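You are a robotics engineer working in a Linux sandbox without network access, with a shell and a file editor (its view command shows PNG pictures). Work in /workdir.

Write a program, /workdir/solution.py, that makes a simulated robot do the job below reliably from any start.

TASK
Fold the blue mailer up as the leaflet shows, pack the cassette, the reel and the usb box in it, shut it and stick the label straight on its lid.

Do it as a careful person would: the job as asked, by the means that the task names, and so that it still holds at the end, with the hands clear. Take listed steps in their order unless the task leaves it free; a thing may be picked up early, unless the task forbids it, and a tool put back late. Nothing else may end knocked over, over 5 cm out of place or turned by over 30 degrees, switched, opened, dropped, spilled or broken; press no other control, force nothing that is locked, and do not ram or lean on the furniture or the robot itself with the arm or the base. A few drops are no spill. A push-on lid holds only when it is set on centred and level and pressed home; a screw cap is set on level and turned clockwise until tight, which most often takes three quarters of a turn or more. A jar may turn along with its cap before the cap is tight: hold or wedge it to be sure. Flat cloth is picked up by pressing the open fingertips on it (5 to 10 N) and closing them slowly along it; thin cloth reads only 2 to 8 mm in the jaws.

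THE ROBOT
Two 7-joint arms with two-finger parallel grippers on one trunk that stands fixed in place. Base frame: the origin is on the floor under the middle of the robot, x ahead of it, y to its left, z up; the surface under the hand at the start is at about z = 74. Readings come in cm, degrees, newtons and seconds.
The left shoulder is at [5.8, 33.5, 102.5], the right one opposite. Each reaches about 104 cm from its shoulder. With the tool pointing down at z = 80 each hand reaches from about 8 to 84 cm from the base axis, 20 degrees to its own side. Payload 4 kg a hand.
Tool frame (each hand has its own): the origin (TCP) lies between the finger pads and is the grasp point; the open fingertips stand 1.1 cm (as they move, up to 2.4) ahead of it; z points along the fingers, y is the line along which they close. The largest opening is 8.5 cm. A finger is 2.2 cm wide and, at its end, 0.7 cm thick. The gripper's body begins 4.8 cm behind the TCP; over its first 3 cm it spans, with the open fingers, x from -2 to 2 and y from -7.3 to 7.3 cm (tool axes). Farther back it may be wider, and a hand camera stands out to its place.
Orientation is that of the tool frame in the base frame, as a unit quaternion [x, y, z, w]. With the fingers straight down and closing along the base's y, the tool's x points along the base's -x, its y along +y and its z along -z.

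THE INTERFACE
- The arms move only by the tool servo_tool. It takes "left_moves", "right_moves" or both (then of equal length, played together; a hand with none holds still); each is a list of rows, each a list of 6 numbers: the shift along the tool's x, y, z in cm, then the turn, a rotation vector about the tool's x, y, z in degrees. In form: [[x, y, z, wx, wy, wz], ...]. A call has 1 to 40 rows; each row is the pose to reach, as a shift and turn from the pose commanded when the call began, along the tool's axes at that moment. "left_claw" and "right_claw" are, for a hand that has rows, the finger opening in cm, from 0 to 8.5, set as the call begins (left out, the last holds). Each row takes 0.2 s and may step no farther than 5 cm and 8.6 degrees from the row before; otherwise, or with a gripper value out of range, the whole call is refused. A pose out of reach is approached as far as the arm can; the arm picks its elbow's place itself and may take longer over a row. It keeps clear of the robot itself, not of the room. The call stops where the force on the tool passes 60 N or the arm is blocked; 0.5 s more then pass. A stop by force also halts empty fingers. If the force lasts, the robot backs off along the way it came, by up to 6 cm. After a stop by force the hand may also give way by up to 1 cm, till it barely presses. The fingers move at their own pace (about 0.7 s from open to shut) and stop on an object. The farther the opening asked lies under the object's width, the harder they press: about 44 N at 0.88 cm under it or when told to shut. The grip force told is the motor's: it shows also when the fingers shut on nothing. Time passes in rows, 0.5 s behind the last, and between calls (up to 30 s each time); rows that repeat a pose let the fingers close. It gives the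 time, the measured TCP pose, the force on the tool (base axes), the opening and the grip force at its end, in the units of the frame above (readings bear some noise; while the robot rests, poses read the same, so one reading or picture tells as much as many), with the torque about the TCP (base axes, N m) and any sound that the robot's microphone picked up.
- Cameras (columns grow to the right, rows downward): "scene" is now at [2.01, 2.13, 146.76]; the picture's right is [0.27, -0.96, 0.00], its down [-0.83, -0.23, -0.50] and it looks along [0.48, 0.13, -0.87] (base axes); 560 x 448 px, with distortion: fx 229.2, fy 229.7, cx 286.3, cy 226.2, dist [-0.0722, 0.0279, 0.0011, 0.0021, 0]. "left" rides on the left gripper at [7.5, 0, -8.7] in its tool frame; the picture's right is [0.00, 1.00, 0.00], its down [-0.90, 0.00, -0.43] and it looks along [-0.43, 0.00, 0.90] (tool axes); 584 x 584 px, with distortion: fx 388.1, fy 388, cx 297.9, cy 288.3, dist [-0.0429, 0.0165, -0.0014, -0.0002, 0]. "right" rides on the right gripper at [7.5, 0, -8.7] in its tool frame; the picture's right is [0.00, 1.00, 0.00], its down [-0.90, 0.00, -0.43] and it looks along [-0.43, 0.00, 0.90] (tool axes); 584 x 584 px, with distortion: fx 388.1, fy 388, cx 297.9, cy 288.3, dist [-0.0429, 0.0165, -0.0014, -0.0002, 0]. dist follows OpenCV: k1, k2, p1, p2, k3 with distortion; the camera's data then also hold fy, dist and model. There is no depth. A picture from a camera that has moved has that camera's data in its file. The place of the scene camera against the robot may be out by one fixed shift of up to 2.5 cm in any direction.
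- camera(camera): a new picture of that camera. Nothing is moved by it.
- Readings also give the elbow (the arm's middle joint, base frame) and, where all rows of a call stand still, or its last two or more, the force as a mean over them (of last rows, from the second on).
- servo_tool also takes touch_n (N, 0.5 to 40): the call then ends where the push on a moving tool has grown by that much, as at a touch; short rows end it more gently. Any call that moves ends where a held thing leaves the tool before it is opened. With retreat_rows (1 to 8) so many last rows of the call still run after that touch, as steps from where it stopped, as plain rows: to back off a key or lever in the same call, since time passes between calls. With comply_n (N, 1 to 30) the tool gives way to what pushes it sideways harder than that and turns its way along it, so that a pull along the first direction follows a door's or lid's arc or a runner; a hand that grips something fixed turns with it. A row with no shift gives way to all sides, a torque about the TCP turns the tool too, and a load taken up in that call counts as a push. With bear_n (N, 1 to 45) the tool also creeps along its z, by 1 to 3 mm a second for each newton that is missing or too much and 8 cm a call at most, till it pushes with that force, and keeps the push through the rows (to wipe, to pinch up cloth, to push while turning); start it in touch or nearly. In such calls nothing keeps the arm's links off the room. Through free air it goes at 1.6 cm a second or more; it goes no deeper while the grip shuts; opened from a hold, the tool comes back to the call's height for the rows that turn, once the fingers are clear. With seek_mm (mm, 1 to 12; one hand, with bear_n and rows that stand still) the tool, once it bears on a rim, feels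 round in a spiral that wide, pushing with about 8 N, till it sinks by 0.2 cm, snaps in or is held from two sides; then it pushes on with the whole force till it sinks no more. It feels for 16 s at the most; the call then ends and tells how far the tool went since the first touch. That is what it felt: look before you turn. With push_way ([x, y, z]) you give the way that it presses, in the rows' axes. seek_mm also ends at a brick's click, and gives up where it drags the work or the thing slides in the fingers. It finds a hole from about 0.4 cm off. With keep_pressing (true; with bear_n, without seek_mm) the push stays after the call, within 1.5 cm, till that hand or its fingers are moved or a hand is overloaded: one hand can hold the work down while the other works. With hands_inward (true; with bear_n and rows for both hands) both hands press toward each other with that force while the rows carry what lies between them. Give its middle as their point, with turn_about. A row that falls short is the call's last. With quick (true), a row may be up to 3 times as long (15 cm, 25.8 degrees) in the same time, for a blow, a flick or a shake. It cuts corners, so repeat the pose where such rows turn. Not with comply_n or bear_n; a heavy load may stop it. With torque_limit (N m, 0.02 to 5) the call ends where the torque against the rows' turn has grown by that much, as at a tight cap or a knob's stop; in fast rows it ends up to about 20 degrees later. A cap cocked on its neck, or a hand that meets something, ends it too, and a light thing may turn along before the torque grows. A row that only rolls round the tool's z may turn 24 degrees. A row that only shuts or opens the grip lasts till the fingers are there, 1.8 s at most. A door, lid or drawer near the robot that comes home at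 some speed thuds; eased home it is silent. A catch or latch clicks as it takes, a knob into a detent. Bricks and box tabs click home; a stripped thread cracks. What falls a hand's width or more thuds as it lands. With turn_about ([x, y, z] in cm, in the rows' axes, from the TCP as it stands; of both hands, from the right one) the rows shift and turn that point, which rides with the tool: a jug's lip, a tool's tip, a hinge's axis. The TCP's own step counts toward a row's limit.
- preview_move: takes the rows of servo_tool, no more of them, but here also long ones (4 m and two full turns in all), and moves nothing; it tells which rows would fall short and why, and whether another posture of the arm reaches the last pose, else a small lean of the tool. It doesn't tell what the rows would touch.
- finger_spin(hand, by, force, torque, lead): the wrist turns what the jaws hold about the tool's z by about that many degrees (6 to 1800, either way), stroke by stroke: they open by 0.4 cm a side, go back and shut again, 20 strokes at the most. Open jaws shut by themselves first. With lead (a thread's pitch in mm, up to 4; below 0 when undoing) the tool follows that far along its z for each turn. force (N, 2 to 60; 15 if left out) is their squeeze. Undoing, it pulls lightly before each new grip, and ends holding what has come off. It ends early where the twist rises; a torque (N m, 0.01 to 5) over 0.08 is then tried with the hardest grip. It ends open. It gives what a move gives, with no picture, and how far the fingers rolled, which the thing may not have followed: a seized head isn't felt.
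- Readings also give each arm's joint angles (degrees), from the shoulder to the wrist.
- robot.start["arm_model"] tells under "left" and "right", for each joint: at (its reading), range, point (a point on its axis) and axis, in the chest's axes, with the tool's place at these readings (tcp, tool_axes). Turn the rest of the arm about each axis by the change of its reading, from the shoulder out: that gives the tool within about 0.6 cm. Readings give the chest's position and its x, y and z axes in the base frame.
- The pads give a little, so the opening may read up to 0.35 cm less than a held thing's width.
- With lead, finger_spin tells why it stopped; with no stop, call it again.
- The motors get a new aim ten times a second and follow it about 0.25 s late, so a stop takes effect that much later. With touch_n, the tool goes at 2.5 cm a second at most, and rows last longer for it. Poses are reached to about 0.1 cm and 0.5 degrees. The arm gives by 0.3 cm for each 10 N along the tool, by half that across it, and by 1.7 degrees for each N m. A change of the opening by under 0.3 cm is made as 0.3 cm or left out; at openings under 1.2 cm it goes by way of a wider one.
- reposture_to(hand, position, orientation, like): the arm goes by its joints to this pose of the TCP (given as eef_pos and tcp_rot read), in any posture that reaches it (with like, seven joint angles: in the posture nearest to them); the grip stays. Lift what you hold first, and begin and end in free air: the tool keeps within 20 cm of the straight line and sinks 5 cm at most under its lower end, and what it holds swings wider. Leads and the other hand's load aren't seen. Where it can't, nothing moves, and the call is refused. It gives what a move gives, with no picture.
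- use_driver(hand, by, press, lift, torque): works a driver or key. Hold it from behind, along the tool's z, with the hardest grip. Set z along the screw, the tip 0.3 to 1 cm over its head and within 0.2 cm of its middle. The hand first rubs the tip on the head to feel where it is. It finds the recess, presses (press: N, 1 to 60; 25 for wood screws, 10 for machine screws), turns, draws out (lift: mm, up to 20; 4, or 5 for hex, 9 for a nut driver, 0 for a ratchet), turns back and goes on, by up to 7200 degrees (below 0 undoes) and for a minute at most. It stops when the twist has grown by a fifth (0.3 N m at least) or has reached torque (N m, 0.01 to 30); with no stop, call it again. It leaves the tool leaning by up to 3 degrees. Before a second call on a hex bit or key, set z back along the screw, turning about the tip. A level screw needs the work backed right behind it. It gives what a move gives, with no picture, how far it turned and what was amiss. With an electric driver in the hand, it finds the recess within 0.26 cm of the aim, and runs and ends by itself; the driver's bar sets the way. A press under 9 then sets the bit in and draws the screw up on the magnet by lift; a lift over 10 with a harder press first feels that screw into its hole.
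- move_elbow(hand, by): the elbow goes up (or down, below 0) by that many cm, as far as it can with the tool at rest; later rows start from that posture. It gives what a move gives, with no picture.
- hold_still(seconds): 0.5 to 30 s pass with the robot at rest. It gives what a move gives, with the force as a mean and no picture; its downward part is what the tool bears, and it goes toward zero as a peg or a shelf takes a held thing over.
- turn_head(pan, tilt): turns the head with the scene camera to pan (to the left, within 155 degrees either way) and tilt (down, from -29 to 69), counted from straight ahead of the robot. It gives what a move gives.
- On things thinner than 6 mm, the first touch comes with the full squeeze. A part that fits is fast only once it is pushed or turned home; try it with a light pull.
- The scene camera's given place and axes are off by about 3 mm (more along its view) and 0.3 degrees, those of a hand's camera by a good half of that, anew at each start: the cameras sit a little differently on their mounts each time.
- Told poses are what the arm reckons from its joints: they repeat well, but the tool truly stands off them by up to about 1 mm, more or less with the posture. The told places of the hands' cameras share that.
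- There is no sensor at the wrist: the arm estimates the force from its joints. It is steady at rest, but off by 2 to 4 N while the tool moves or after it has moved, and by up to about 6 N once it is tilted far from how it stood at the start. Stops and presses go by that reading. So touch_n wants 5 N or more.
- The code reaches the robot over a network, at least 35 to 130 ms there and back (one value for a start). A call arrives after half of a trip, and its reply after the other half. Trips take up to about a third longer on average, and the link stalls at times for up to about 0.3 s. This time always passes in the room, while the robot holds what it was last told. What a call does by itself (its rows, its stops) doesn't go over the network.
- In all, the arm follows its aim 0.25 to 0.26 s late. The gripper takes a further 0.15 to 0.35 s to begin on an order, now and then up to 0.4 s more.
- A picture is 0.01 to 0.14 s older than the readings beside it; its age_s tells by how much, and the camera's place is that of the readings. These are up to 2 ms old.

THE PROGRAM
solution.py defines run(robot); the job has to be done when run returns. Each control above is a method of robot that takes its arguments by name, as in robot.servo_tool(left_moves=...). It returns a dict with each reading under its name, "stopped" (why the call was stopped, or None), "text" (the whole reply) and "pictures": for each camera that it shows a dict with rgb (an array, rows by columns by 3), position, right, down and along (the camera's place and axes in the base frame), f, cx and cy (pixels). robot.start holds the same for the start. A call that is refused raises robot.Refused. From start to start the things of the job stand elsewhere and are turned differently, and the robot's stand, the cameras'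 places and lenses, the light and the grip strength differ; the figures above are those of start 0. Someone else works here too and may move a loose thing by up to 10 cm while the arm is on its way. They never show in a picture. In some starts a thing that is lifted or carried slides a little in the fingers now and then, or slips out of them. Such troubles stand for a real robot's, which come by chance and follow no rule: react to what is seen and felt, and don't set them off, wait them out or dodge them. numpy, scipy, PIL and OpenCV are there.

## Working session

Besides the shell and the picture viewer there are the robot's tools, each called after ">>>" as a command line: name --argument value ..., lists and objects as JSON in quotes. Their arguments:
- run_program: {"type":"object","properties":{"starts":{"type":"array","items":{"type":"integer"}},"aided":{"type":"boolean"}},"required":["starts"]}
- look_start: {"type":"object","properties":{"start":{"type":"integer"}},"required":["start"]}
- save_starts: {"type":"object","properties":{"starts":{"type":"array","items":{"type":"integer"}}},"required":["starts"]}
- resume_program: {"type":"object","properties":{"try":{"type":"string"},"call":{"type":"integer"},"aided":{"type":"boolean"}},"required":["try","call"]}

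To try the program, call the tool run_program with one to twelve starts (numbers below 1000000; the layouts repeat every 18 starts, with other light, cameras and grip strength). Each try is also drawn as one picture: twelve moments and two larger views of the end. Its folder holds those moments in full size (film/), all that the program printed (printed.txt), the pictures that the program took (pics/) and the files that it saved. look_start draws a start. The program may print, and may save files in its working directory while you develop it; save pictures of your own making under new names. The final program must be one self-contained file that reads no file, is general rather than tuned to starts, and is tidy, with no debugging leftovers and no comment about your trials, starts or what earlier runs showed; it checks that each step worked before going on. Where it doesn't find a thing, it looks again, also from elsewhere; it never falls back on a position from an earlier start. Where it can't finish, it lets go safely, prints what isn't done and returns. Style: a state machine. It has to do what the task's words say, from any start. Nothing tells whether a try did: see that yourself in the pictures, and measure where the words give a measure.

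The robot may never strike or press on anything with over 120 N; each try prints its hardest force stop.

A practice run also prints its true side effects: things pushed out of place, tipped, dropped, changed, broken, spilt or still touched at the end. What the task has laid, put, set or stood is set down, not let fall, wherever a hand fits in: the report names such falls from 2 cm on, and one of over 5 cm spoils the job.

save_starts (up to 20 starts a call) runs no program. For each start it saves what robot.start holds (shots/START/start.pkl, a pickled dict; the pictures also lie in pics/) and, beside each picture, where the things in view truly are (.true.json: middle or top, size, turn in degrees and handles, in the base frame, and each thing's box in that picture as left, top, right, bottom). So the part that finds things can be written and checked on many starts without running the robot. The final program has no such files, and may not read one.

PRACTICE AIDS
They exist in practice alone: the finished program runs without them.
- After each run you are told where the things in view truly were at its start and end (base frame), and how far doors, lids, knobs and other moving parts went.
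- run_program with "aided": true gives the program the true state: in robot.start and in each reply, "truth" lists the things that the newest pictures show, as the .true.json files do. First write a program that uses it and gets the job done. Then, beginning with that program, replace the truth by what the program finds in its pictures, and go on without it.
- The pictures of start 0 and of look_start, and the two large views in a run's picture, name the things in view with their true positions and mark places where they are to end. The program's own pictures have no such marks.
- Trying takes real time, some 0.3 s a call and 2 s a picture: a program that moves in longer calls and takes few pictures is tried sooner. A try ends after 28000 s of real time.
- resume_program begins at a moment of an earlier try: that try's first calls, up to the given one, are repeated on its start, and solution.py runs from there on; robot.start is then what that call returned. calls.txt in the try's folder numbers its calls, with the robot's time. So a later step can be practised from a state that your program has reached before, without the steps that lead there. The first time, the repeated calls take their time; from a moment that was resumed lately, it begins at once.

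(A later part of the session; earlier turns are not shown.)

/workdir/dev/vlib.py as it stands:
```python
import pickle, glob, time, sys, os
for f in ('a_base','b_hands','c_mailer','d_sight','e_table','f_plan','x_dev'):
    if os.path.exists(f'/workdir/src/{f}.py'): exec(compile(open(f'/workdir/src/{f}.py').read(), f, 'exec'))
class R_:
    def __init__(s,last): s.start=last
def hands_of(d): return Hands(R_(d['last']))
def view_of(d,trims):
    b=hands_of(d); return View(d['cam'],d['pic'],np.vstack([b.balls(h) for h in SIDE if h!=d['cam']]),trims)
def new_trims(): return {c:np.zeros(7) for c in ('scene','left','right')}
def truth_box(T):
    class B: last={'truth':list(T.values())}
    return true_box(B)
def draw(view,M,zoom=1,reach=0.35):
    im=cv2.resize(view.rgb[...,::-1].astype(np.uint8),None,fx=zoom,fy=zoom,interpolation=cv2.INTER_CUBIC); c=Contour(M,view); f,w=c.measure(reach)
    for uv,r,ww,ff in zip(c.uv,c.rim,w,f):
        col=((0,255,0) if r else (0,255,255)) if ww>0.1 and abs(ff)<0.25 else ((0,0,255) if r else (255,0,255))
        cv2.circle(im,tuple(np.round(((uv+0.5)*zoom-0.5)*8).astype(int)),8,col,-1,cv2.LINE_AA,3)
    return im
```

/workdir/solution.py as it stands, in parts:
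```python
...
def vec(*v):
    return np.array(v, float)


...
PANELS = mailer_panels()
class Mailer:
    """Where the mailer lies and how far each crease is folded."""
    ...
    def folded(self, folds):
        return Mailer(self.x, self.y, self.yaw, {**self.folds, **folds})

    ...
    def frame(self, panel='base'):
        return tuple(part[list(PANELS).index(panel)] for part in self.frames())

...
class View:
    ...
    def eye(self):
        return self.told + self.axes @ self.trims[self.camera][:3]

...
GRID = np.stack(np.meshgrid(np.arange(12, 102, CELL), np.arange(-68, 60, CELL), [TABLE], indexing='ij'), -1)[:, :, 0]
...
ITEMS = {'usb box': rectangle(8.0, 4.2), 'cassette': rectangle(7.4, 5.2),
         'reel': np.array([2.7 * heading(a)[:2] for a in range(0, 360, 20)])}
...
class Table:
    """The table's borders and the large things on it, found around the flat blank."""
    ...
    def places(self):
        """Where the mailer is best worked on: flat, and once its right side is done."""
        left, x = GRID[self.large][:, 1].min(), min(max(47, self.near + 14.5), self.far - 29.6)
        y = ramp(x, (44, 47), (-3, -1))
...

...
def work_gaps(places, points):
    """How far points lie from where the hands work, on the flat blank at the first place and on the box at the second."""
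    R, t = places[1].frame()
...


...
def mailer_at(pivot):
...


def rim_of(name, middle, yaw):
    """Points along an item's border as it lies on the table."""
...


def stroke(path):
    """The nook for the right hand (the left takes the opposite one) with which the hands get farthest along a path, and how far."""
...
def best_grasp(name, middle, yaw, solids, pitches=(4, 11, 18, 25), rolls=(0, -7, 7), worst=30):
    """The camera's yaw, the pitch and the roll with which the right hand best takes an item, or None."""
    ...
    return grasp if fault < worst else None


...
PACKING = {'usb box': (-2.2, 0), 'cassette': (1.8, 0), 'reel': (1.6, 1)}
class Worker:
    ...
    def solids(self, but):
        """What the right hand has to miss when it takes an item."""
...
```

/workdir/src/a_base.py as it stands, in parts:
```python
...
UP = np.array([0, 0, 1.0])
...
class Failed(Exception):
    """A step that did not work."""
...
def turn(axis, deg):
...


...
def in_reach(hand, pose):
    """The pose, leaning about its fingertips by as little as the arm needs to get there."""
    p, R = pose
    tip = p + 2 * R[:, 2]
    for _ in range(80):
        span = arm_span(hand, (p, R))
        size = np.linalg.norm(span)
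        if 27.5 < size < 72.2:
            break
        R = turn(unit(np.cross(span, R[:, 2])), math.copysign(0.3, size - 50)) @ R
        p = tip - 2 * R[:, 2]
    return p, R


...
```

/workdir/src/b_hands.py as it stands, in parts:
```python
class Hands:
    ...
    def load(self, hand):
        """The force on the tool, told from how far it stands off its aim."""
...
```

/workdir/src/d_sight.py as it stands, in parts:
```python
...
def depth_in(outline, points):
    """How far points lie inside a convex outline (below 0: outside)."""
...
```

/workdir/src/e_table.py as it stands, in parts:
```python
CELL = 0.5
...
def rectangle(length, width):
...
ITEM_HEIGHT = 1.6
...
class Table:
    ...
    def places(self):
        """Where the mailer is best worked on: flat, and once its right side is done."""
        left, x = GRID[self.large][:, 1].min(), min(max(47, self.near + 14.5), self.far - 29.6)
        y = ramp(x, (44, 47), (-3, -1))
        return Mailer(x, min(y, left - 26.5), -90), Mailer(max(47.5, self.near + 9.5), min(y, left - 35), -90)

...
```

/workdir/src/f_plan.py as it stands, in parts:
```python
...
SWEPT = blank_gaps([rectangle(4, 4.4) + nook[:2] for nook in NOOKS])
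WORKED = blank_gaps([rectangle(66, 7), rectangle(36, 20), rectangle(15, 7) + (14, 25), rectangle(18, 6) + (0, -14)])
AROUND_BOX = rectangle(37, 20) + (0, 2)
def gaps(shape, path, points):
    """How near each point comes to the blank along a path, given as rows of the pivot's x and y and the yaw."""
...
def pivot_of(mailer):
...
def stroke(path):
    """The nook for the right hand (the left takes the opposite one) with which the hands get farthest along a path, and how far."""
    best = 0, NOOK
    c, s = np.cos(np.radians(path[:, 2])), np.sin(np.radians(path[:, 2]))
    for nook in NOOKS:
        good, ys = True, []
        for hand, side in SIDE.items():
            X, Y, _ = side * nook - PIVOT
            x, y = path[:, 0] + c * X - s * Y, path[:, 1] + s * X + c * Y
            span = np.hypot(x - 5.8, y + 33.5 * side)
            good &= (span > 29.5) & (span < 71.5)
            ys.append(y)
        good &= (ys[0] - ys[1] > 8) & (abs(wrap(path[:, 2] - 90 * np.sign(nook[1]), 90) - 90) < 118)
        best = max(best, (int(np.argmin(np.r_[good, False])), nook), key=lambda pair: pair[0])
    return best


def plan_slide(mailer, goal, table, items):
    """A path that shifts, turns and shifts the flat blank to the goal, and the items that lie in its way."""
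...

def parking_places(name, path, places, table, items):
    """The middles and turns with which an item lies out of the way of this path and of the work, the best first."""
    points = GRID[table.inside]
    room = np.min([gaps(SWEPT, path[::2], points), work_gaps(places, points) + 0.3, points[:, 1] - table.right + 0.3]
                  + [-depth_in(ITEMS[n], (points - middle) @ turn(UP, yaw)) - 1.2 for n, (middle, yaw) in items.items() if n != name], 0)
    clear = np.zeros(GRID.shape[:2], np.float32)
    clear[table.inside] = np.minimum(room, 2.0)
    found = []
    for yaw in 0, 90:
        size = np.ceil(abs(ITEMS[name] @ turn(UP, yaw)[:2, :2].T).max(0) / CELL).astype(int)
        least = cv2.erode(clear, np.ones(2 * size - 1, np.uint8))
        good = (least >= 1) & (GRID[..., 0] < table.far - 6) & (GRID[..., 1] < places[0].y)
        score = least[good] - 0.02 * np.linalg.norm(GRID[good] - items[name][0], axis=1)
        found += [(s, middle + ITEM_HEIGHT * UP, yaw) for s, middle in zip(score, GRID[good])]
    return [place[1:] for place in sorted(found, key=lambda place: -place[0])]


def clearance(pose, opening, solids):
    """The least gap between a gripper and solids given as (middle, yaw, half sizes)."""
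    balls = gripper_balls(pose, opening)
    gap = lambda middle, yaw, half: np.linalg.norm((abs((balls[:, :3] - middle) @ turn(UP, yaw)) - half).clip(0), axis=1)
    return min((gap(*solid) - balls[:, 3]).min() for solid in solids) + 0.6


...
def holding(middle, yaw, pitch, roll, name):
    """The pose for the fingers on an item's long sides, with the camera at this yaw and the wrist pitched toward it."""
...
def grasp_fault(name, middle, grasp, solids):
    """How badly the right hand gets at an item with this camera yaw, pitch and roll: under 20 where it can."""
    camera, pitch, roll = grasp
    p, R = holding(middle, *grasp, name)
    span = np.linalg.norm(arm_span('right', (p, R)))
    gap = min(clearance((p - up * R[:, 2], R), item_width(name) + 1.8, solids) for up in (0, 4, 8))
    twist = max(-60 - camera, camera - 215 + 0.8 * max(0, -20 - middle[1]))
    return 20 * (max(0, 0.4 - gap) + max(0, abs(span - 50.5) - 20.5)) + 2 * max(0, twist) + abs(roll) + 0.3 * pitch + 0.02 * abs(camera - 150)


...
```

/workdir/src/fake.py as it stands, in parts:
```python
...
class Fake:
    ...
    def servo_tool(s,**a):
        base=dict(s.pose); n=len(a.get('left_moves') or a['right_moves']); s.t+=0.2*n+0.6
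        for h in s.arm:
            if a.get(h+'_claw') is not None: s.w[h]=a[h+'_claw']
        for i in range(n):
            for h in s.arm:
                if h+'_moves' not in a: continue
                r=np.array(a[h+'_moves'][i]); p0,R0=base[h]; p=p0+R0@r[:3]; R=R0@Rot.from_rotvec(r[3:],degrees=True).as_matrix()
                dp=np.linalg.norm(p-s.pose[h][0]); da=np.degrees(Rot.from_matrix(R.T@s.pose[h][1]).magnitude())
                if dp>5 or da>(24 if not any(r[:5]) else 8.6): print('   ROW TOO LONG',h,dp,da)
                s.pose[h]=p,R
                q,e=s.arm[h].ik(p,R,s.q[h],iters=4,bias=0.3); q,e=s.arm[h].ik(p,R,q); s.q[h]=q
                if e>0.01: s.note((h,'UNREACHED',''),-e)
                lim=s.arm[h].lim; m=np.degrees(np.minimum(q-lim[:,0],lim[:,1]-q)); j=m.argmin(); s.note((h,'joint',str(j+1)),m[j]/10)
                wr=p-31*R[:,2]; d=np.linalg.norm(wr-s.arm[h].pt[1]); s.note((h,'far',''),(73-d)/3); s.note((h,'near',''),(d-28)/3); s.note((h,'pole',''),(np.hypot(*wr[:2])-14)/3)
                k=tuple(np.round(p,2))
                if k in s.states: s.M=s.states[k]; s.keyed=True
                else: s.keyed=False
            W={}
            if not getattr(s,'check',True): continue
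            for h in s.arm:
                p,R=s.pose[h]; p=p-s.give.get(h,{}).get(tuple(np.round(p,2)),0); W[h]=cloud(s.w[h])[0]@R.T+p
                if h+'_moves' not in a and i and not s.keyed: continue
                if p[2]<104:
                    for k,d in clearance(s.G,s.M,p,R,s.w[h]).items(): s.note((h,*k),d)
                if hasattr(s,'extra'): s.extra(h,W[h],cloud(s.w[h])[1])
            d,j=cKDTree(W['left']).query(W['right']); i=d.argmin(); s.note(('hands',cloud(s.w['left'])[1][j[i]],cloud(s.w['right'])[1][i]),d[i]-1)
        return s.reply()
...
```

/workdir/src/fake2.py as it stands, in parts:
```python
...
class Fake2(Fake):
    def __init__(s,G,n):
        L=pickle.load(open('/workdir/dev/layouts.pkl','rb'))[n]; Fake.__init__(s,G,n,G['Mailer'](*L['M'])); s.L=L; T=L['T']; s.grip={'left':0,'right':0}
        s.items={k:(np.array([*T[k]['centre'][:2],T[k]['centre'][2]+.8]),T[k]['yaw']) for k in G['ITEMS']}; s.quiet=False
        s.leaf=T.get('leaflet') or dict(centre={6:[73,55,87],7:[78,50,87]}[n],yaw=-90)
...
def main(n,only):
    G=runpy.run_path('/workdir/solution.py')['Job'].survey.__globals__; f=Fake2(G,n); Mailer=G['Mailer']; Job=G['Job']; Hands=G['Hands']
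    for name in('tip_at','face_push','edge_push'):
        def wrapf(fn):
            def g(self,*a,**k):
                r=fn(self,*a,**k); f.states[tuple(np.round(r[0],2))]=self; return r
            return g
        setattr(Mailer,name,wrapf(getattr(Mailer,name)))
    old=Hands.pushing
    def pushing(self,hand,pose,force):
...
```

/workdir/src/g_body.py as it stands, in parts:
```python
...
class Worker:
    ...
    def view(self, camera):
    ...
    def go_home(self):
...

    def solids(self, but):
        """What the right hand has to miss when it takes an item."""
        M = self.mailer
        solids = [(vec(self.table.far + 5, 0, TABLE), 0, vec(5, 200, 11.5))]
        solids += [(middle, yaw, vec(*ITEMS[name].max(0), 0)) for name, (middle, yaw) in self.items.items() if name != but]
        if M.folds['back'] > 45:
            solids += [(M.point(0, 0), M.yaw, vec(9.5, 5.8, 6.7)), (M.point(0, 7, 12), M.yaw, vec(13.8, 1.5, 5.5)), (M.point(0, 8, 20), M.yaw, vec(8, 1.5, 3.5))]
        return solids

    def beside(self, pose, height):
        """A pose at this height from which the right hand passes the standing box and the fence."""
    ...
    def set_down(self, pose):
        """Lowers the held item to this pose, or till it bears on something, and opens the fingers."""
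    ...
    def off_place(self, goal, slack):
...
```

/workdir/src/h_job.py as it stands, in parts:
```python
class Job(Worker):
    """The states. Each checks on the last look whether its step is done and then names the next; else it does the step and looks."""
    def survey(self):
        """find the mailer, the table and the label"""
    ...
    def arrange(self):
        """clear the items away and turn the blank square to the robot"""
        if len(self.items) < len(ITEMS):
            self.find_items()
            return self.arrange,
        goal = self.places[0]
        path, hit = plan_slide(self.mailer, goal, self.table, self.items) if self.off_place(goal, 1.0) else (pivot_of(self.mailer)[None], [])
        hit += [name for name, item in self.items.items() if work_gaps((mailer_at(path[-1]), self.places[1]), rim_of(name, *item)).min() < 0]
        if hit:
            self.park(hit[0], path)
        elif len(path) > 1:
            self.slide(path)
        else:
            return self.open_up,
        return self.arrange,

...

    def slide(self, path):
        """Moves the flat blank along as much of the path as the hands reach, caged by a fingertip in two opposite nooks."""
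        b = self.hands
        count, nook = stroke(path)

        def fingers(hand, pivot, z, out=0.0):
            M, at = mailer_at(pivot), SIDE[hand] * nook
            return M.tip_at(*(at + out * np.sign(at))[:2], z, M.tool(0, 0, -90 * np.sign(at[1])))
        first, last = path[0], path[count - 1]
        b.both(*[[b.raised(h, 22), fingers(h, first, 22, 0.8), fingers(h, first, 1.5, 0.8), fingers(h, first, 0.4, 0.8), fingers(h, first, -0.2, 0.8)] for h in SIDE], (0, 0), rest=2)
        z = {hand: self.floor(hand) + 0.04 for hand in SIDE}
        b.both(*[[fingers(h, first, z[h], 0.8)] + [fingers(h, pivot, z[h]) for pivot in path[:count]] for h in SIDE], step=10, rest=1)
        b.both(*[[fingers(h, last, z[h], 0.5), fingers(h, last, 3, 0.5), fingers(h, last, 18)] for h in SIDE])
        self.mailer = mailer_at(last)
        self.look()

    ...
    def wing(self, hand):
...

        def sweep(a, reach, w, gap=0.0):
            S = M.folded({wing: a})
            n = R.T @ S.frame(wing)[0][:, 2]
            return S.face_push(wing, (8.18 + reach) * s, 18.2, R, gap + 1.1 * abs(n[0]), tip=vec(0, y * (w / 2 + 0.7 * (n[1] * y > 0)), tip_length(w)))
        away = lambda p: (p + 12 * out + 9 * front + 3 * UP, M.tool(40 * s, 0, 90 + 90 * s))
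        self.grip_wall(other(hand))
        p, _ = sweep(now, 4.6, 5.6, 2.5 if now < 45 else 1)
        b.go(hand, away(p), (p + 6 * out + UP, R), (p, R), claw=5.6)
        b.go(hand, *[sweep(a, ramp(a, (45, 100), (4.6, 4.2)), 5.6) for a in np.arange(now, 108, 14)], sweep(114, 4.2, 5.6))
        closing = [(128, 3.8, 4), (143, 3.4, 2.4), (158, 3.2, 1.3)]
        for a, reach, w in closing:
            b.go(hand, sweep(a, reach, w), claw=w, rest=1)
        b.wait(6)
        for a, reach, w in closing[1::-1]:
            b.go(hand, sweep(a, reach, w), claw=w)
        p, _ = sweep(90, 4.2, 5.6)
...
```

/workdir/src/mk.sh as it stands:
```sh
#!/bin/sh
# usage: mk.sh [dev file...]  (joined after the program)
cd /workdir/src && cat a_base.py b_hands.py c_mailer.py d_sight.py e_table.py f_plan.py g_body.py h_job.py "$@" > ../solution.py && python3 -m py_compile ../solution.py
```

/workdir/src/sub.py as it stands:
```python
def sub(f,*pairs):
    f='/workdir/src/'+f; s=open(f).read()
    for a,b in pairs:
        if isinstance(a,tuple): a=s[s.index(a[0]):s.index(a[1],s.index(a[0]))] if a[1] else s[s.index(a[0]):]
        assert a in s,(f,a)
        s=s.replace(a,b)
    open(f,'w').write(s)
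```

```bash
cd /workdir; python3 -c "
import pickle
D,T,am=pickle.load(open('runs/045_start18/data.pkl','rb'))
for d in D[:3]:
    print(d['tag'],d['cam'],[t['name'].replace('blue mailer ','') for t in d['last'].get('truth',[])])
print(list(T))
for k in list(T)[:6]: print(k, {a:b for a,b in T[k].items() if a!='name'})
print({k:(v if k!='rgb' else 0) for k,v in D[0]['pic'].items()})
"; cat runs/045_start18/pics/003_scene.json | head -c 700; sed -n 1,6p runs/045_start18/calls.txt
```

```text
home scene ['blue mailer', 'cassette', 'inside', 'reel', 'usb box', 'label', 'label feeder', 'left inner wall', 'left wall top', 'left back ear', 'left outer wall', 'leaflet', 'left lid wing', 'left front ear', 'right inner wall', 'back wall']
blank left ['blue mailer', 'cassette', 'inside', 'reel', 'usb box', 'label', 'back wall', 'left outer wall', 'front wall', 'left back ear', 'left wall top', 'left front ear', 'right outer wall', 'right back ear', 'lid', 'left inner wall']
blank left ['blue mailer', 'cassette', 'inside', 'reel', 'usb box', 'label', 'back wall', 'left back ear', 'left outer wall', 'front wall', 'right back ear', 'right outer wall', 'lid', 'left wall top', 'left front ear', 'left lid wing']
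['blue mailer', 'cassette', 'blue mailer inside', 'reel', 'usb box', 'label', 'right inner', 'right top', 'right back ear', 'left wing', 'left back ear', 'right wing', 'right outer', 'lid', 'back', 'left outer', 'label feeder', 'left inner', 'left top', 'leaflet', 'left front ear', 'front', 'right front ear']
blue mailer {'centre': [36.4, 7.8, 74.1], 'size': [18.6, 11.3, 0.3], 'yaw': -84.0, 'tilt': 0, 'foot_top_z': [74.0, 74.3]}
cassette {'centre': [72.3, -25.6, 74.8], 'size': [7.4, 5.2, 1.6], 'yaw': -89.0, 'tilt': 0, 'foot_top_z': [74.0, 75.6]}
blue mailer inside {'top': [36.7, 7.9, 74.3], 'size': [14.2, 8.6], 'yaw': -84.0}
reel {'centre': [40.7, -22.5, 74.8], 'size': [5.4, 5.4, 1.6], 'yaw': 64.0, 'tilt': 0, 'foot_top_z': [74.0, 75.6]}
usb box {'centre': [55.3, -14.8, 74.8], 'size': [8.0, 4.2, 1.6], 'yaw': 44.0, 'tilt': 0, 'foot_top_z': [74.0, 75.6]}
label {'centre': [41.5, 45.1, 81.5], 'size': [10.0, 9.1, 0.0], 'yaw': -111.0, 'tilt': 0, 'foot_top_z': [81.4, 81.6]}
{'position': array([  2.6 ,   0.44, 147.06]), 'right': array([ 0.0532, -0.9986,  0.    ]), 'down': array([-0.8465, -0.0451, -0.5304]), 'along': array([ 0.5297,  0.0282, -0.8477]), 'f': 240.9, 'cx': 286.3, 'cy': 226.2, 'fy': 241.4, 'dist': array([-0.0722,  0.0279,  0.0011,  0.0021,  0.    ]), 'model': 'radial', 'age_s': 0.1, 'rgb': 0}
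{"position": [2.6, 0.44, 147.06], "right": [0.0532, -0.9986, 0.0], "down": [-0.8465, -0.0451, -0.5304], "along": [0.5297, 0.0282, -0.8477], "f": 240.9, "cx": 286.3, "cy": 226.2, "fy": 241.4, "dist": [-0.0722, 0.0279, 0.0011, 0.0021, 0], "model": "radial", "age_s": 0.1}1 1.2 s turn_head
2 3.8 s servo_tool
3 3.8 s camera
4 6.0 s servo_tool
5 6.1 s camera
6 9.4 s servo_tool
```

```bash
cd /workdir/src && python3 - <<'E'
from sub import sub
sub('a_base.py',("if 27.5 < size < 72.2:","if 25.5 < size < 72.2:"))
sub('f_plan.py',("(span > 29.5) & (span < 71.5)","(span > 27) & (span < 71.5)"),("max(0, abs(span - 50.5) - 20.5)","max(0, abs(span - 49) - 22)"),
 ("rectangle(15, 7) + (14, 25)","rectangle(17, 9) + (15, 25)"))
sub('fake.py',("(d-28)/3","(d-24)/3"),("(np.hypot(*wr[:2])-14)/3","(np.hypot(*wr[:2])-10)/3"))
E
./mk.sh; cd /tmp; (ENV=1 python3 /workdir/src/fake2.py 0,1,2,3,4,5 > f_a.txt 2>&1 &) ; ENV=1 python3 /workdir/src/fake2.py 6,7,8,9,10,11 > f_b.txt 2>&1; sleep 20; cat f_a.txt f_b.txt | cut -c1-230
```

```text
LAYOUT 0
184 ear:1207: l:LEAFLET/box 0.4
Trying to pack the cassette, the reel and the usb box: the usb box lies out of the fingers' reach
Trying to pack the cassette, the reel and the usb box: the usb box lies out of the fingers' reach
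Trying to pack the cassette, the reel and the usb box: the usb box lies out of the fingers' reach
Trying to pack the cassette, the reel and the usb box: the usb box lies out of the fingers' reach
Trying to pack the cassette, the reel and the usb box: the usb box lies out of the fingers' reach
Trying to pack the cassette, the reel and the usb box: the usb box lies out of the fingers' reach
Trying to pack the cassette, the reel and the usb box: the usb box lies out of the fingers' reach
Trying to pack the cassette, the reel and the usb box: the usb box lies out of the fingers' reach
Trying to pack the cassette, the reel and the usb box: the usb box lies out of the fingers' reach
Trying to pack the cassette, the reel and the usb box: the usb box lies out of the fingers' reach
Trying to pack the cassette, the reel and the usb box: the usb box lies out of the fingers' reach
Trying to pack the cassette, the reel and the usb box: the usb box lies out of the fingers' reach
Trying to pack the cassette, the reel and the usb box: the usb box lies out of the fingers' reach
Not done: pack the cassette, the reel and the usb box, and all that comes after it.
time 432
LAYOUT 1
183 ear:1207: l:LEAFLET/body -0.5[-13.7,10.8,3.4], l:LEAFLET/box -1.2[-16.7,10.8,9.4]
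492 tuck:1363: r:joint/2 0.0[5.2,4.9,17.0]
544 wing:1390: l:LEAFLET/body 0.1[-19.2,12.6,12.6]
577 shut:1430: l:far/ 0.4
600 shut:1441: l:far/ 0.4
616 fetch_label:1462: r:FEEDER/tip- -0.0[-42.5,-13.4,7.9]
time 687
LAYOUT 2
96 back_wall:1155: r:FENCE/cam 0.1[12.0,24.7,0.6]
Trying to pack the cassette, the reel and the usb box: the reel lies out of the fingers' reach
Trying to pack the cassette, the reel and the usb box: the reel lies out of the fingers' reach
Trying to pack the cassette, the reel and the usb box: the reel lies out of the fingers' reach
Trying to pack the cassette, the reel and the usb box: the reel lies out of the fingers' reach
Trying to pack the cassette, the reel and the usb box: the reel lies out of the fingers' reach
Trying to pack the cassette, the reel and the usb box: the reel lies out of the fingers' reach
Trying to pack the cassette, the reel and the usb box: the reel lies out of the fingers' reach
Trying to pack the cassette, the reel and the usb box: the reel lies out of the fingers' reach
Trying to pack the cassette, the reel and the usb box: the reel lies out of the fingers' reach
Trying to pack the cassette, the reel and the usb box: the reel lies out of the fingers' reach
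Trying to pack the cassette, the reel and the usb box: the reel lies out of the fingers' reach
Not done: pack the cassette, the reel and the usb box, and all that comes after it.
time 477
LAYOUT 3
293 roll_side:1291: r:reel/link- 0.1[21.0,2.4,3.5]
431 pack>take:1332: r:far/ 0.4
479 tuck:1363: r:joint/2 0.2[5.2,4.9,17.0]
601 fetch_label:1462: r:FEEDER/tip- 0.3
619 lay_label:1485: r:joint/2 0.2
time 672
LAYOUT 4
90 back_wall:1155: r:FENCE/cam 0.1[12.0,24.7,0.6], r:usb box/link+ -0.4[12.0,24.7,0.6]
100 back_wall:1161: r:usb box/link+ -0.2[9.5,24.7,0.6]
181 ear:1207: l:LEAFLET/body -0.0[-13.7,10.8,3.4], l:LEAFLET/box -0.6[-16.7,10.8,9.4]
328 roll_side:1310: r:joint/4 0.3, r:near/ 0.4
331 look>look:870: r:UNREACHED/ -0.1[16.2,-2.3,18.3], r:joint/7 0.0[16.2,-2.3,18.3]
508 tuck:1363: r:joint/2 0.0[5.2,4.9,17.0]
560 wing:1390: l:LEAFLET/body -1.1[-19.2,12.6,12.6]
592 shut:1430: l:far/ 0.4
616 shut:1441: l:far/ 0.4
631 fetch_label:1462: r:FEEDER/tip- 0.0[-41.6,-11.0,7.9]
time 702
LAYOUT 5
483 tuck:1363: r:joint/2 0.0[5.2,4.9,17.0]
567 shut:1430: l:far/ 0.4
591 shut:1441: l:far/ 0.4
620 lay_label:1484: r:joint/7 0.2[5.6,-3.4,13.7]
624 lay_label:1485: r:UNREACHED/ -0.0[5.6,-3.4,8.7], r:joint/2 0.0[5.6,-3.4,10.9], r:joint/7 0.0[5.6,-3.4,12.0]
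time 677
LAYOUT 6
57 back_wall:1155: r:cassette/tip+ -0.7[12.1,25.0,0.7]
67 back_wall:1161: r:cassette/tip+ -0.2[9.6,25.0,0.7]
570 fetch_label:1462: r:FEEDER/tip- 0.2[-39.5,-0.1,7.9]
time 642
LAYOUT 7
12 slide:1105: l:far/ 0.4
18 slide:1108: l:far/ 0.3
25 slide:1105: r:far/ 0.3
74 back_wall:1155: r:usb box/tip+ 0.4
104 back_wall:1166: r:far/ 0.3
230 square:1224: r:far/ 0.3
255 pry_side>pry:1244: r:cassette/tip+ -0.1[25.3,0.0,1.5], r:cassette/tip- -0.7[24.8,0.0,0.3]
259 pry_side>pry:1244: r:cassette/tip- 0.1[22.4,-0.0,0.5]
276 raise_side:1261: r:cassette/tip- -0.6[23.4,0.0,0.7]
290 roll_side:1291: r:cassette/link- -0.4[21.0,2.4,3.5]
470 tuck:1363: r:joint/2 0.2
593 fetch_label:1462: r:FEEDER/tip- -0.1[-39.2,2.7,7.9]
595 fetch_label:1463: r:FEEDER/tip- 0.0[-39.2,2.7,8.2]
time 664
LAYOUT 8
Trying to clear the items away and turn the blank square to the robot: there is no free place for the cassette
Trying to clear the items away and turn the blank square to the robot: there is no free place for the cassette
Trying to clear the items away and turn the blank square to the robot: there is no free place for the cassette
Trying to clear the items away and turn the blank square to the robot: there is no free place for the cassette
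Trying to clear the items away and turn the blank square to the robot: there is no free place for the cassette
Trying to clear the items away and turn the blank square to the robot: there is no free place for the cassette
Trying to clear the items away and turn the blank square to the robot: there is no free place for the cassette
Trying to clear the items away and turn the blank square to the robot: there is no free place for the cassette
Trying to clear the items away and turn the blank square to the robot: there is no free place for the cassette
Trying to clear the items away and turn the blank square to the robot: there is no free place for the cassette
Trying to clear the items away and turn the blank square to the robot: there is no free place for the cassette
Trying to clear the items away and turn the blank square to the robot: there is no free place for the cassette
Not done: clear the items away and turn the blank square to the robot, and all that comes after it.
time 38
LAYOUT 9
103 back_wall:1166: r:far/ 0.2
230 square:1224: r:far/ 0.2
289 roll_side:1291: r:cassette/link- -0.5[21.0,2.4,3.5]
481 tuck:1363: r:joint/2 0.1[5.2,4.9,17.0]
604 fetch_label:1462: r:FEEDER/tip- 0.3
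time 674
LAYOUT 10
11 park>take:1086: r:far/ 0.4
162 back_wall:1166: r:far/ 0.4
223 ear:1207: l:LEAFLET/body -0.7[-13.7,10.8,3.4], l:LEAFLET/box -1.3[-16.7,10.8,9.4]
288 square:1224: r:far/ 0.4
464 pack>take:1332: r:far/ 0.4
545 tuck:1363: r:joint/2 0.0[5.2,4.9,17.0]
630 shut:1430: l:far/ 0.4
653 shut:1441: l:far/ 0.4
669 fetch_label:1462: r:FEEDER/tip- 0.1[-38.6,-7.4,7.9]
time 739
LAYOUT 11
31 slide:1105: l:far/ 0.4
37 slide:1108: l:far/ 0.4
308 roll_side:1291: r:reel/link- 0.1[21.0,2.4,3.5]
495 tuck:1363: r:joint/2 0.0[5.2,4.9,17.0]
579 shut:1430: l:far/ 0.4
603 shut:1441: l:far/ 0.4
618 fetch_label:1462: r:FEEDER/tip- 0.2[-41.2,-4.0,7.9]
time 689
```

```bash
cd /workdir; ls shots; cat dev/v5.py | head -60; python3 -c "
import pickle
L=pickle.load(open('dev/layouts.pkl','rb')); print(L.keys() if hasattr(L,'keys') else len(L)); print(L[0].keys(), L[0]['table'].keys())"
```

```text
0
1
10
11
12
13
14
15
16
17
2
3
4
5
6
7
8
9
exec(open('/workdir/dev/vlib.py').read())
cal=pickle.load(open('/tmp/cal.pkl','rb')); ims=[]; out={}
for f in sorted(cal):
    D,T,_=pickle.load(open(f,'rb')); trims,x,y,yaw=cal[f]; V=[view_of(d,trims) for d in D]; M=Mailer(x,y,yaw)
    t0=time.time(); t=Table(V[0],M); sp=t.spots(V[0],M); side=GRID[t.large][:,1].min()
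    items={n:(vec(*T[n]['centre'][:2],T[n]['centre'][2]+.8),T[n]['yaw']) for n in ITEMS}
    goal=Mailer(np.clip(47,t.near+14.5,t.near+20),min(-3,side-26),-90)
    im=V[0].plan(V[0].rgb,GRID)[...,::-1].copy(); im[t.large]=im[t.large]*.5+(0,0,120)
    im=cv2.resize(im,None,fx=2,fy=2); px=lambda P:np.round((np.asarray(P)[...,1::-1]-(-68,12))*4).astype(np.int32)
    msg=[]; t1=time.time()
    for k in range(5):
        path,hit=plan_slide(M,goal,t,items)
        hit+=[n for n in items if gaps(WORKED,path[-1:],rim_of(n,*items[n])).min()<0.5]
        if not hit: break
        n=hit[0]
        solids=[(vec(t.far+5,0,TABLE),0,vec(5,200,11.5))]+[(m-0.8*UP,a,vec(*ITEMS[o].max(0),.8)) for o,(m,a) in items.items() if o!=n]
        g=best_grasp(n,*items[n],solids)
        try: m,a=parking_place(n,path,t,items)
        except Failed as e: msg.append(str(e)); break
        items[n]=m+1.6*UP,a; msg.append(f'{n[:3]}{g}>{m[0]:.0f},{m[1]:.0f},{a}')
    for p in path[::6]:
        for q in EDGE_AT[EDGE_CREASE=='']@mailer_at(p).frame()[0].T+mailer_at(p).frame()[1]: cv2.circle(im,tuple(px(q)),0,(255,255,0))
    for n,(o,at,ax,poly) in PANELS.items(): cv2.polylines(im,[px(np.c_[poly,0*poly[:,0]]@goal.frame()[0].T+goal.frame()[1])],True,(255,255,255))
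    for n in items: cv2.polylines(im,[px(rim_of(n,*items[n]))],True,(0,255,255))
    fixed=GRID[t.large][:,:2]
    print(f[-11:-9],np.round(t.label[0]-T['label']['centre'],1),round(wrap(t.label[1]-T['label']['yaw'])),len(sp),'side',side,len(path),stroke(path)[0],round(gaps(SWEPT,path,fixed).min(),1),msg,f'{t1-t0:.1f} {time.time()-t1:.1f}')
    ims.append(im[::-1,::-1][20:340,60:500].astype(np.uint8))
cv2.imwrite('/workdir/pics/s.png',np.vstack([np.hstack(ims[i:i+4]) for i in range(0,12,4)]))
dict_keys([0, 1, 2, 3, 4, 5, 6, 7, 8, 9, 10, 11])
dict_keys(['table', 'T', 'M']) dict_keys(['around', 'near', 'right', 'far', 'inside', 'large', 'label'])
```

```bash
cd /workdir/src && python3 - <<'E'
from sub import sub
sub('h_job.py',("rim_of(name, *item)).min() < 0]","rim_of(name, *item)).min() < 0.2]"))
E
./mk.sh
cat > /workdir/dev/plan1.py <<'E'
import runpy,pickle,sys,numpy as np,cv2,time
G=runpy.run_path('/workdir/solution.py')['Job'].survey.__globals__; globals().update({k:v for k,v in G.items() if not k.startswith('__')})
LL=pickle.load(open('/workdir/dev/layouts.pkl','rb')); ims=[]
px=lambda P:np.round((np.asarray(P)[...,1::-1]-(-68,12))*4).astype(np.int32)
for n in map(int,sys.argv[1].split(',')):
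    L=LL[n]; T=L['T']; j=Job.__new__(Job); t=Table.__new__(Table); t.__dict__.update(L['table']); j.table=t; j.places=t.places(); j.mailer=M0=Mailer(*L['M']); j.packed=[]; j.scene=1
    j.items={k:(np.array([*T[k]['centre'][:2],T[k]['centre'][2]+.8]),T[k]['yaw']) for k in ITEMS}; first=dict(j.items); msg=[]; t0=time.time(); paths=[]
    class B:
        aim={'right':(vec(0,0,0),np.eye(3))}
        def go(s,*a,**k): pass
    j.hands=B(); j.go_home=lambda:0; j.view=lambda c:1; j.set_down=lambda p:0
    def take(name):
        g=best_grasp(name,*j.items[name],j.solids(name)); msg.append(name[:3]+str(np.round(g).astype(int).tolist() if g else g).replace(' ','')); j.items.pop(name); return (g or (0,4))[1],0
    def slide(path):
        c,_=stroke(path); j.mailer=mailer_at(path[c-1]); msg.append(f'slide{c}'); paths.append(path[:c])
    j.take=take; j.slide=slide
    try:
        for k in range(12):
            if j.arrange()[0]!=j.arrange: break
    except Failed as e: msg.append('FAILED '+str(e))
    j.mailer=j.places[1].folded({'back':90}); keep=dict(j.items)
    for name in PACKING:
        if name in j.items:
            g=best_grasp(name,*j.items[name],j.solids(name)); msg.append('P'+(f'{g[0]:.0f},{g[1]},{g[2]}' if g else 'NONE')); j.items.pop(name)
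    print(n,' '.join(msg),f'{time.time()-t0:.0f}s')
    im=np.full((*GRID.shape[:2],3),40,np.uint8); im[t.inside]=(190,190,190); im[t.large]=(0,0,160)
    w=(work_gaps(j.places,GRID.reshape(-1,3))<0.2).reshape(GRID.shape[:2]); im[w&t.inside]=(150,200,150)
    im=cv2.resize(im,None,fx=2,fy=2,interpolation=0)
    for M,col in((M0,(120,120,120)),(j.places[0],(255,0,0))):
        for _,(o,at,ax,poly) in PANELS.items(): cv2.polylines(im,[px(np.c_[poly,0*poly[:,0]]@M.frame()[0].T+M.frame()[1])],True,col)
    cv2.polylines(im,[px(np.c_[rectangle(18.6,11.3),np.zeros(4)]@j.places[1].frame()[0].T+j.places[1].frame()[1])],True,(255,0,255),2)
    for k in first: cv2.polylines(im,[px(rim_of(k,*first[k]))],True,(0,120,255))
    for k in keep: cv2.polylines(im,[px(rim_of(k,*keep[k]))],True,(0,0,0),2)
    im=np.ascontiguousarray(im[::-1,::-1][30:330,100:470]); cv2.putText(im,str(n),(5,20),0,0.7,(255,255,255),2); ims.append(im)
while len(ims)%4: ims.append(ims[0]*0)
cv2.imwrite('/workdir/pics/s.png',np.vstack([np.hstack(ims[i:i+4]) for i in range(0,len(ims),4)]))
E
python3 /workdir/dev/plan1.py 0,1,2,3,4,5,6,7,8,9,10,11
```

```text
0 usb[44,4,0] ree[150,4,0] cas[91,4,0] slide16 P90,4,0 P180,4,0 P150,4,0 1s
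1 usb[68,4,0] ree[150,4,0] slide10 slide33 P180,4,0 P170,4,0 P150,4,0 2s
2 cas[52,4,0] ree[150,4,0] usb[198,4,0] slide41 P180,4,0 P90,4,0 P150,4,0 1s
3 usb[52,4,0] cas[150,4,0] ree[150,4,0] slide19 P180,4,0 P180,4,0 P150,4,0 1s
4 usb[171,4,0] ree[150,4,0] slide20 slide32 P180,4,0 P-53,4,0 P150,4,0 2s
5 cas[32,4,0] ree[150,4,0] slide18 P164,4,0 P180,4,0 P150,4,0 1s
6 usb[152,4,0] cas[110,4,7] ree[150,4,0] slide6 P90,4,0 P180,4,0 P150,4,0 1s
7 usb[167,11,0] cas[198,4,0] slide12 slide36 P180,11,0 P90,4,0 P150,4,0 1s
8 usb[138,4,0] FAILED there is no free place for the cassette P180,4,0 P143,4,0 PNONE 0s
9 usb[121,4,0] cas[83,4,0] ree[150,4,0] slide10 P90,4,0 P90,4,0 P150,4,0 1s
10 usb[36,4,0] cas[160,4,0] slide22 slide26 slide35 P90,4,0 P180,4,0 P150,4,0 2s
11 usb[66,4,0] ree[150,4,0] slide16 slide36 P180,4,0 P158,4,0 P150,4,0 1s
```

View /workdir/pics/s.png

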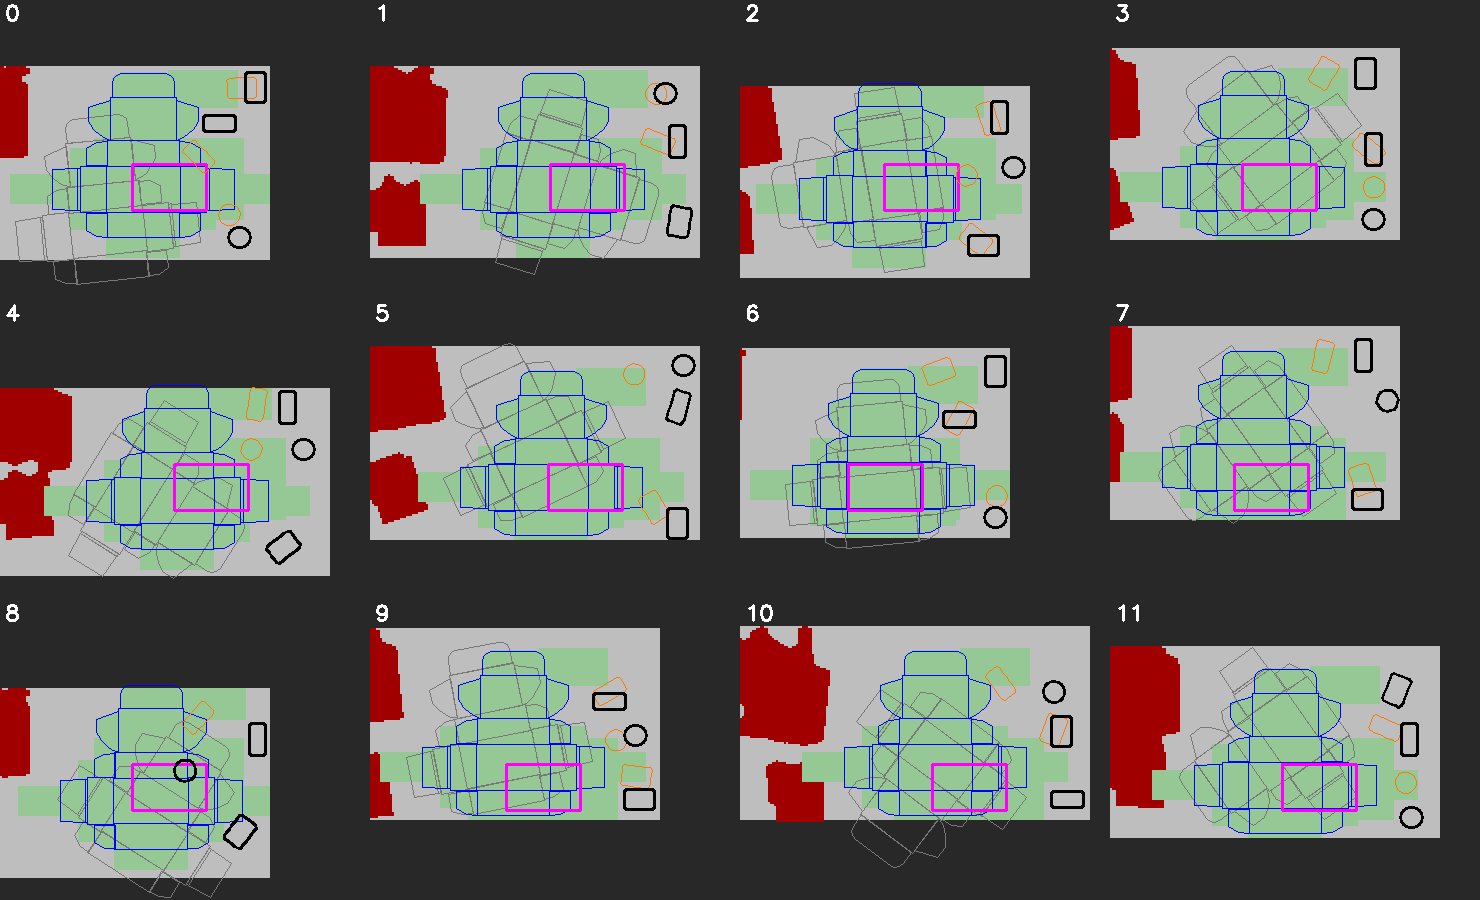

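```bash
cd /workdir/src && python3 - <<'E'
from sub import sub
sub('e_table.py',("left - 26.5","left - 28.5"))
sub('f_plan.py',("rectangle(66, 7), ","rectangle(66, 8.5) + (0, 0.75), "),
(("def parking_places","def clearance"),'''def parking_places(name, path, places, table, items):
    """The middles and turns with which an item lies out of the way of this path, the best first: those clear of the work too."""
    points = GRID[table.inside]
    room = np.min([gaps(SWEPT, path[::2], points), points[:, 1] - table.right + 0.3]
                  + [-depth_in(ITEMS[n], (points - middle) @ turn(UP, yaw)) - 1.2 for n, (middle, yaw) in items.items() if n != name], 0)
    found = []
    for rank, room in enumerate([np.minimum(room, work_gaps(places, points) + 0.3), room][:len(path)]):
        clear = np.zeros(GRID.shape[:2], np.float32)
        clear[table.inside] = np.minimum(room, 2.0)
        for yaw in 0, 90:
            size = np.ceil(abs(ITEMS[name] @ turn(UP, yaw)[:2, :2].T).max(0) / CELL).astype(int)
            least = cv2.erode(clear, np.ones(2 * size - 1, np.uint8))
            good = (least >= 1) & (GRID[..., 0] < table.far - 6) & (GRID[..., 1] < places[0].y)
            score = least[good] - 0.02 * np.linalg.norm(GRID[good] - items[name][0], axis=1) - 10 * rank
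            found += [(s, middle + ITEM_HEIGHT * UP, yaw) for s, middle in zip(score, GRID[good])]
    return [place[1:] for place in sorted(found, key=lambda place: -place[0])]


'''))
sub('g_body.py',(("    def solids(self, but):","        solids = [(vec(self.table.far"),'''    def solids(self, but, box=None):
        """What the right hand has to miss when it takes an item: now, or with the box standing so."""
        M = box or self.mailer
'''),("        if M.folds['back'] > 45:\n            solids +=","        if box or M.folds['back'] > 45:\n            solids +="))
sub('h_job.py',(("        goal = self.places[0]\n","    def slide(self"),'''        if self.off_place(self.places[0], 1.0):
            path, hit = plan_slide(self.mailer, self.places[0], self.table, self.items)
        else:
            path, hit = pivot_of(self.mailer)[None], [name for name in self.items if self.in_the_way(name)]
        if hit:
            self.park(hit[0], path)
        elif len(path) > 1:
            self.slide(path)
        else:
            return self.open_up,
        return self.arrange,

    def in_the_way(self, name):
        """Whether the hands will work where an item lies, or won't get at it once the box stands."""
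        item = self.items[name]
        return work_gaps((self.mailer, self.places[1]), rim_of(name, *item)).min() < 0.2 or not best_grasp(name, *item, self.solids(name, self.places[1]), worst=20)

    def park(self, name, path):
        b = self.hands
        grasp = best_grasp(name, *self.items[name], self.solids(name)) or (0, 4, 0)
        solids = self.solids(name, self.places[1])
        for middle, yaw in parking_places(name, path, (mailer_at(path[-1]), self.places[1]), self.table, self.items)[:6000:4]:
            camera = best_grasp(name, middle, yaw, solids, grasp[1:2], (0,), 15)
            if camera:
                break
        else:
            raise Failed(f'there is no free place for the {name}')
        pitch, extra = self.take(name)
        p, R = holding(middle, camera[0], pitch, 0, name)
        start = b.aim['right']
        b.go('right', (start[0] + 3.5 * UP, start[1]), self.beside(start, 4), self.beside((p, R), 4), (p + 3.5 * UP, R), (p + (1 + extra) * UP, R), step=3)
        self.set_down((p + extra * UP, R))
        b.go('right', (p - 12 * R[:, 2], R))
        self.items[name] = middle, yaw
        self.go_home()
        self.scene = self.view('scene')

'''),("(p + 6 * out + UP, R), (p, R), claw=5.6)","(p + 3.5 * out + UP, R), (p, R), claw=5.6)"))
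E
./mk.sh; python3 /workdir/dev/plan1.py 0,1,2,3,4,5,6,7,8,9,10,11
```

```text
0 usb[44,4,0] ree[150,4,0] slide16 cas[91,4,0] P90,4,0 P180,4,0 P150,4,0 0s
1 slide13 slide34 usb[68,4,0] ree[150,4,0] P180,4,0 P170,4,0 P150,4,0 1s
2 cas[52,4,0] ree[150,4,0] slide42 usb[198,4,0] P180,4,0 P0,4,0 P150,4,0 1s
3 usb[52,4,0] slide19 cas[150,4,0] ree[150,4,0] P180,4,0 P180,4,0 P150,4,0 0s
4 slide20 slide38 usb[171,4,0] ree[150,4,0] P180,4,0 P-53,4,0 P150,4,0 1s
5 cas[32,4,0] slide20 ree[150,4,0] P164,4,0 P180,4,0 P150,4,0 0s
6 slide6 usb[152,4,0] cas[110,4,7] ree[150,4,0] P90,4,0 P180,4,0 P150,4,0 0s
7 slide14 slide36 usb[167,11,0] cas[198,4,0] P180,11,0 P90,4,0 P150,4,0 0s
8 usb[138,4,0] cas[143,4,0] ree[150,4,0] slide20 cas[180,4,0] ree[150,4,0] P180,4,0 P90,4,0 P120,4,0 1s
9 ree[150,4,0] slide10 usb[121,4,0] cas[83,4,0] P180,4,0 P90,4,0 P120,4,0 0s
10 usb[36,4,0] slide22 slide26 slide36 cas[160,4,0] P90,4,0 P90,4,0 P150,4,0 1s
11 slide18 slide37 usb[66,4,0] cas[158,4,0] ree[150,4,0] P90,4,0 P180,4,0 P150,4,0 1s
```

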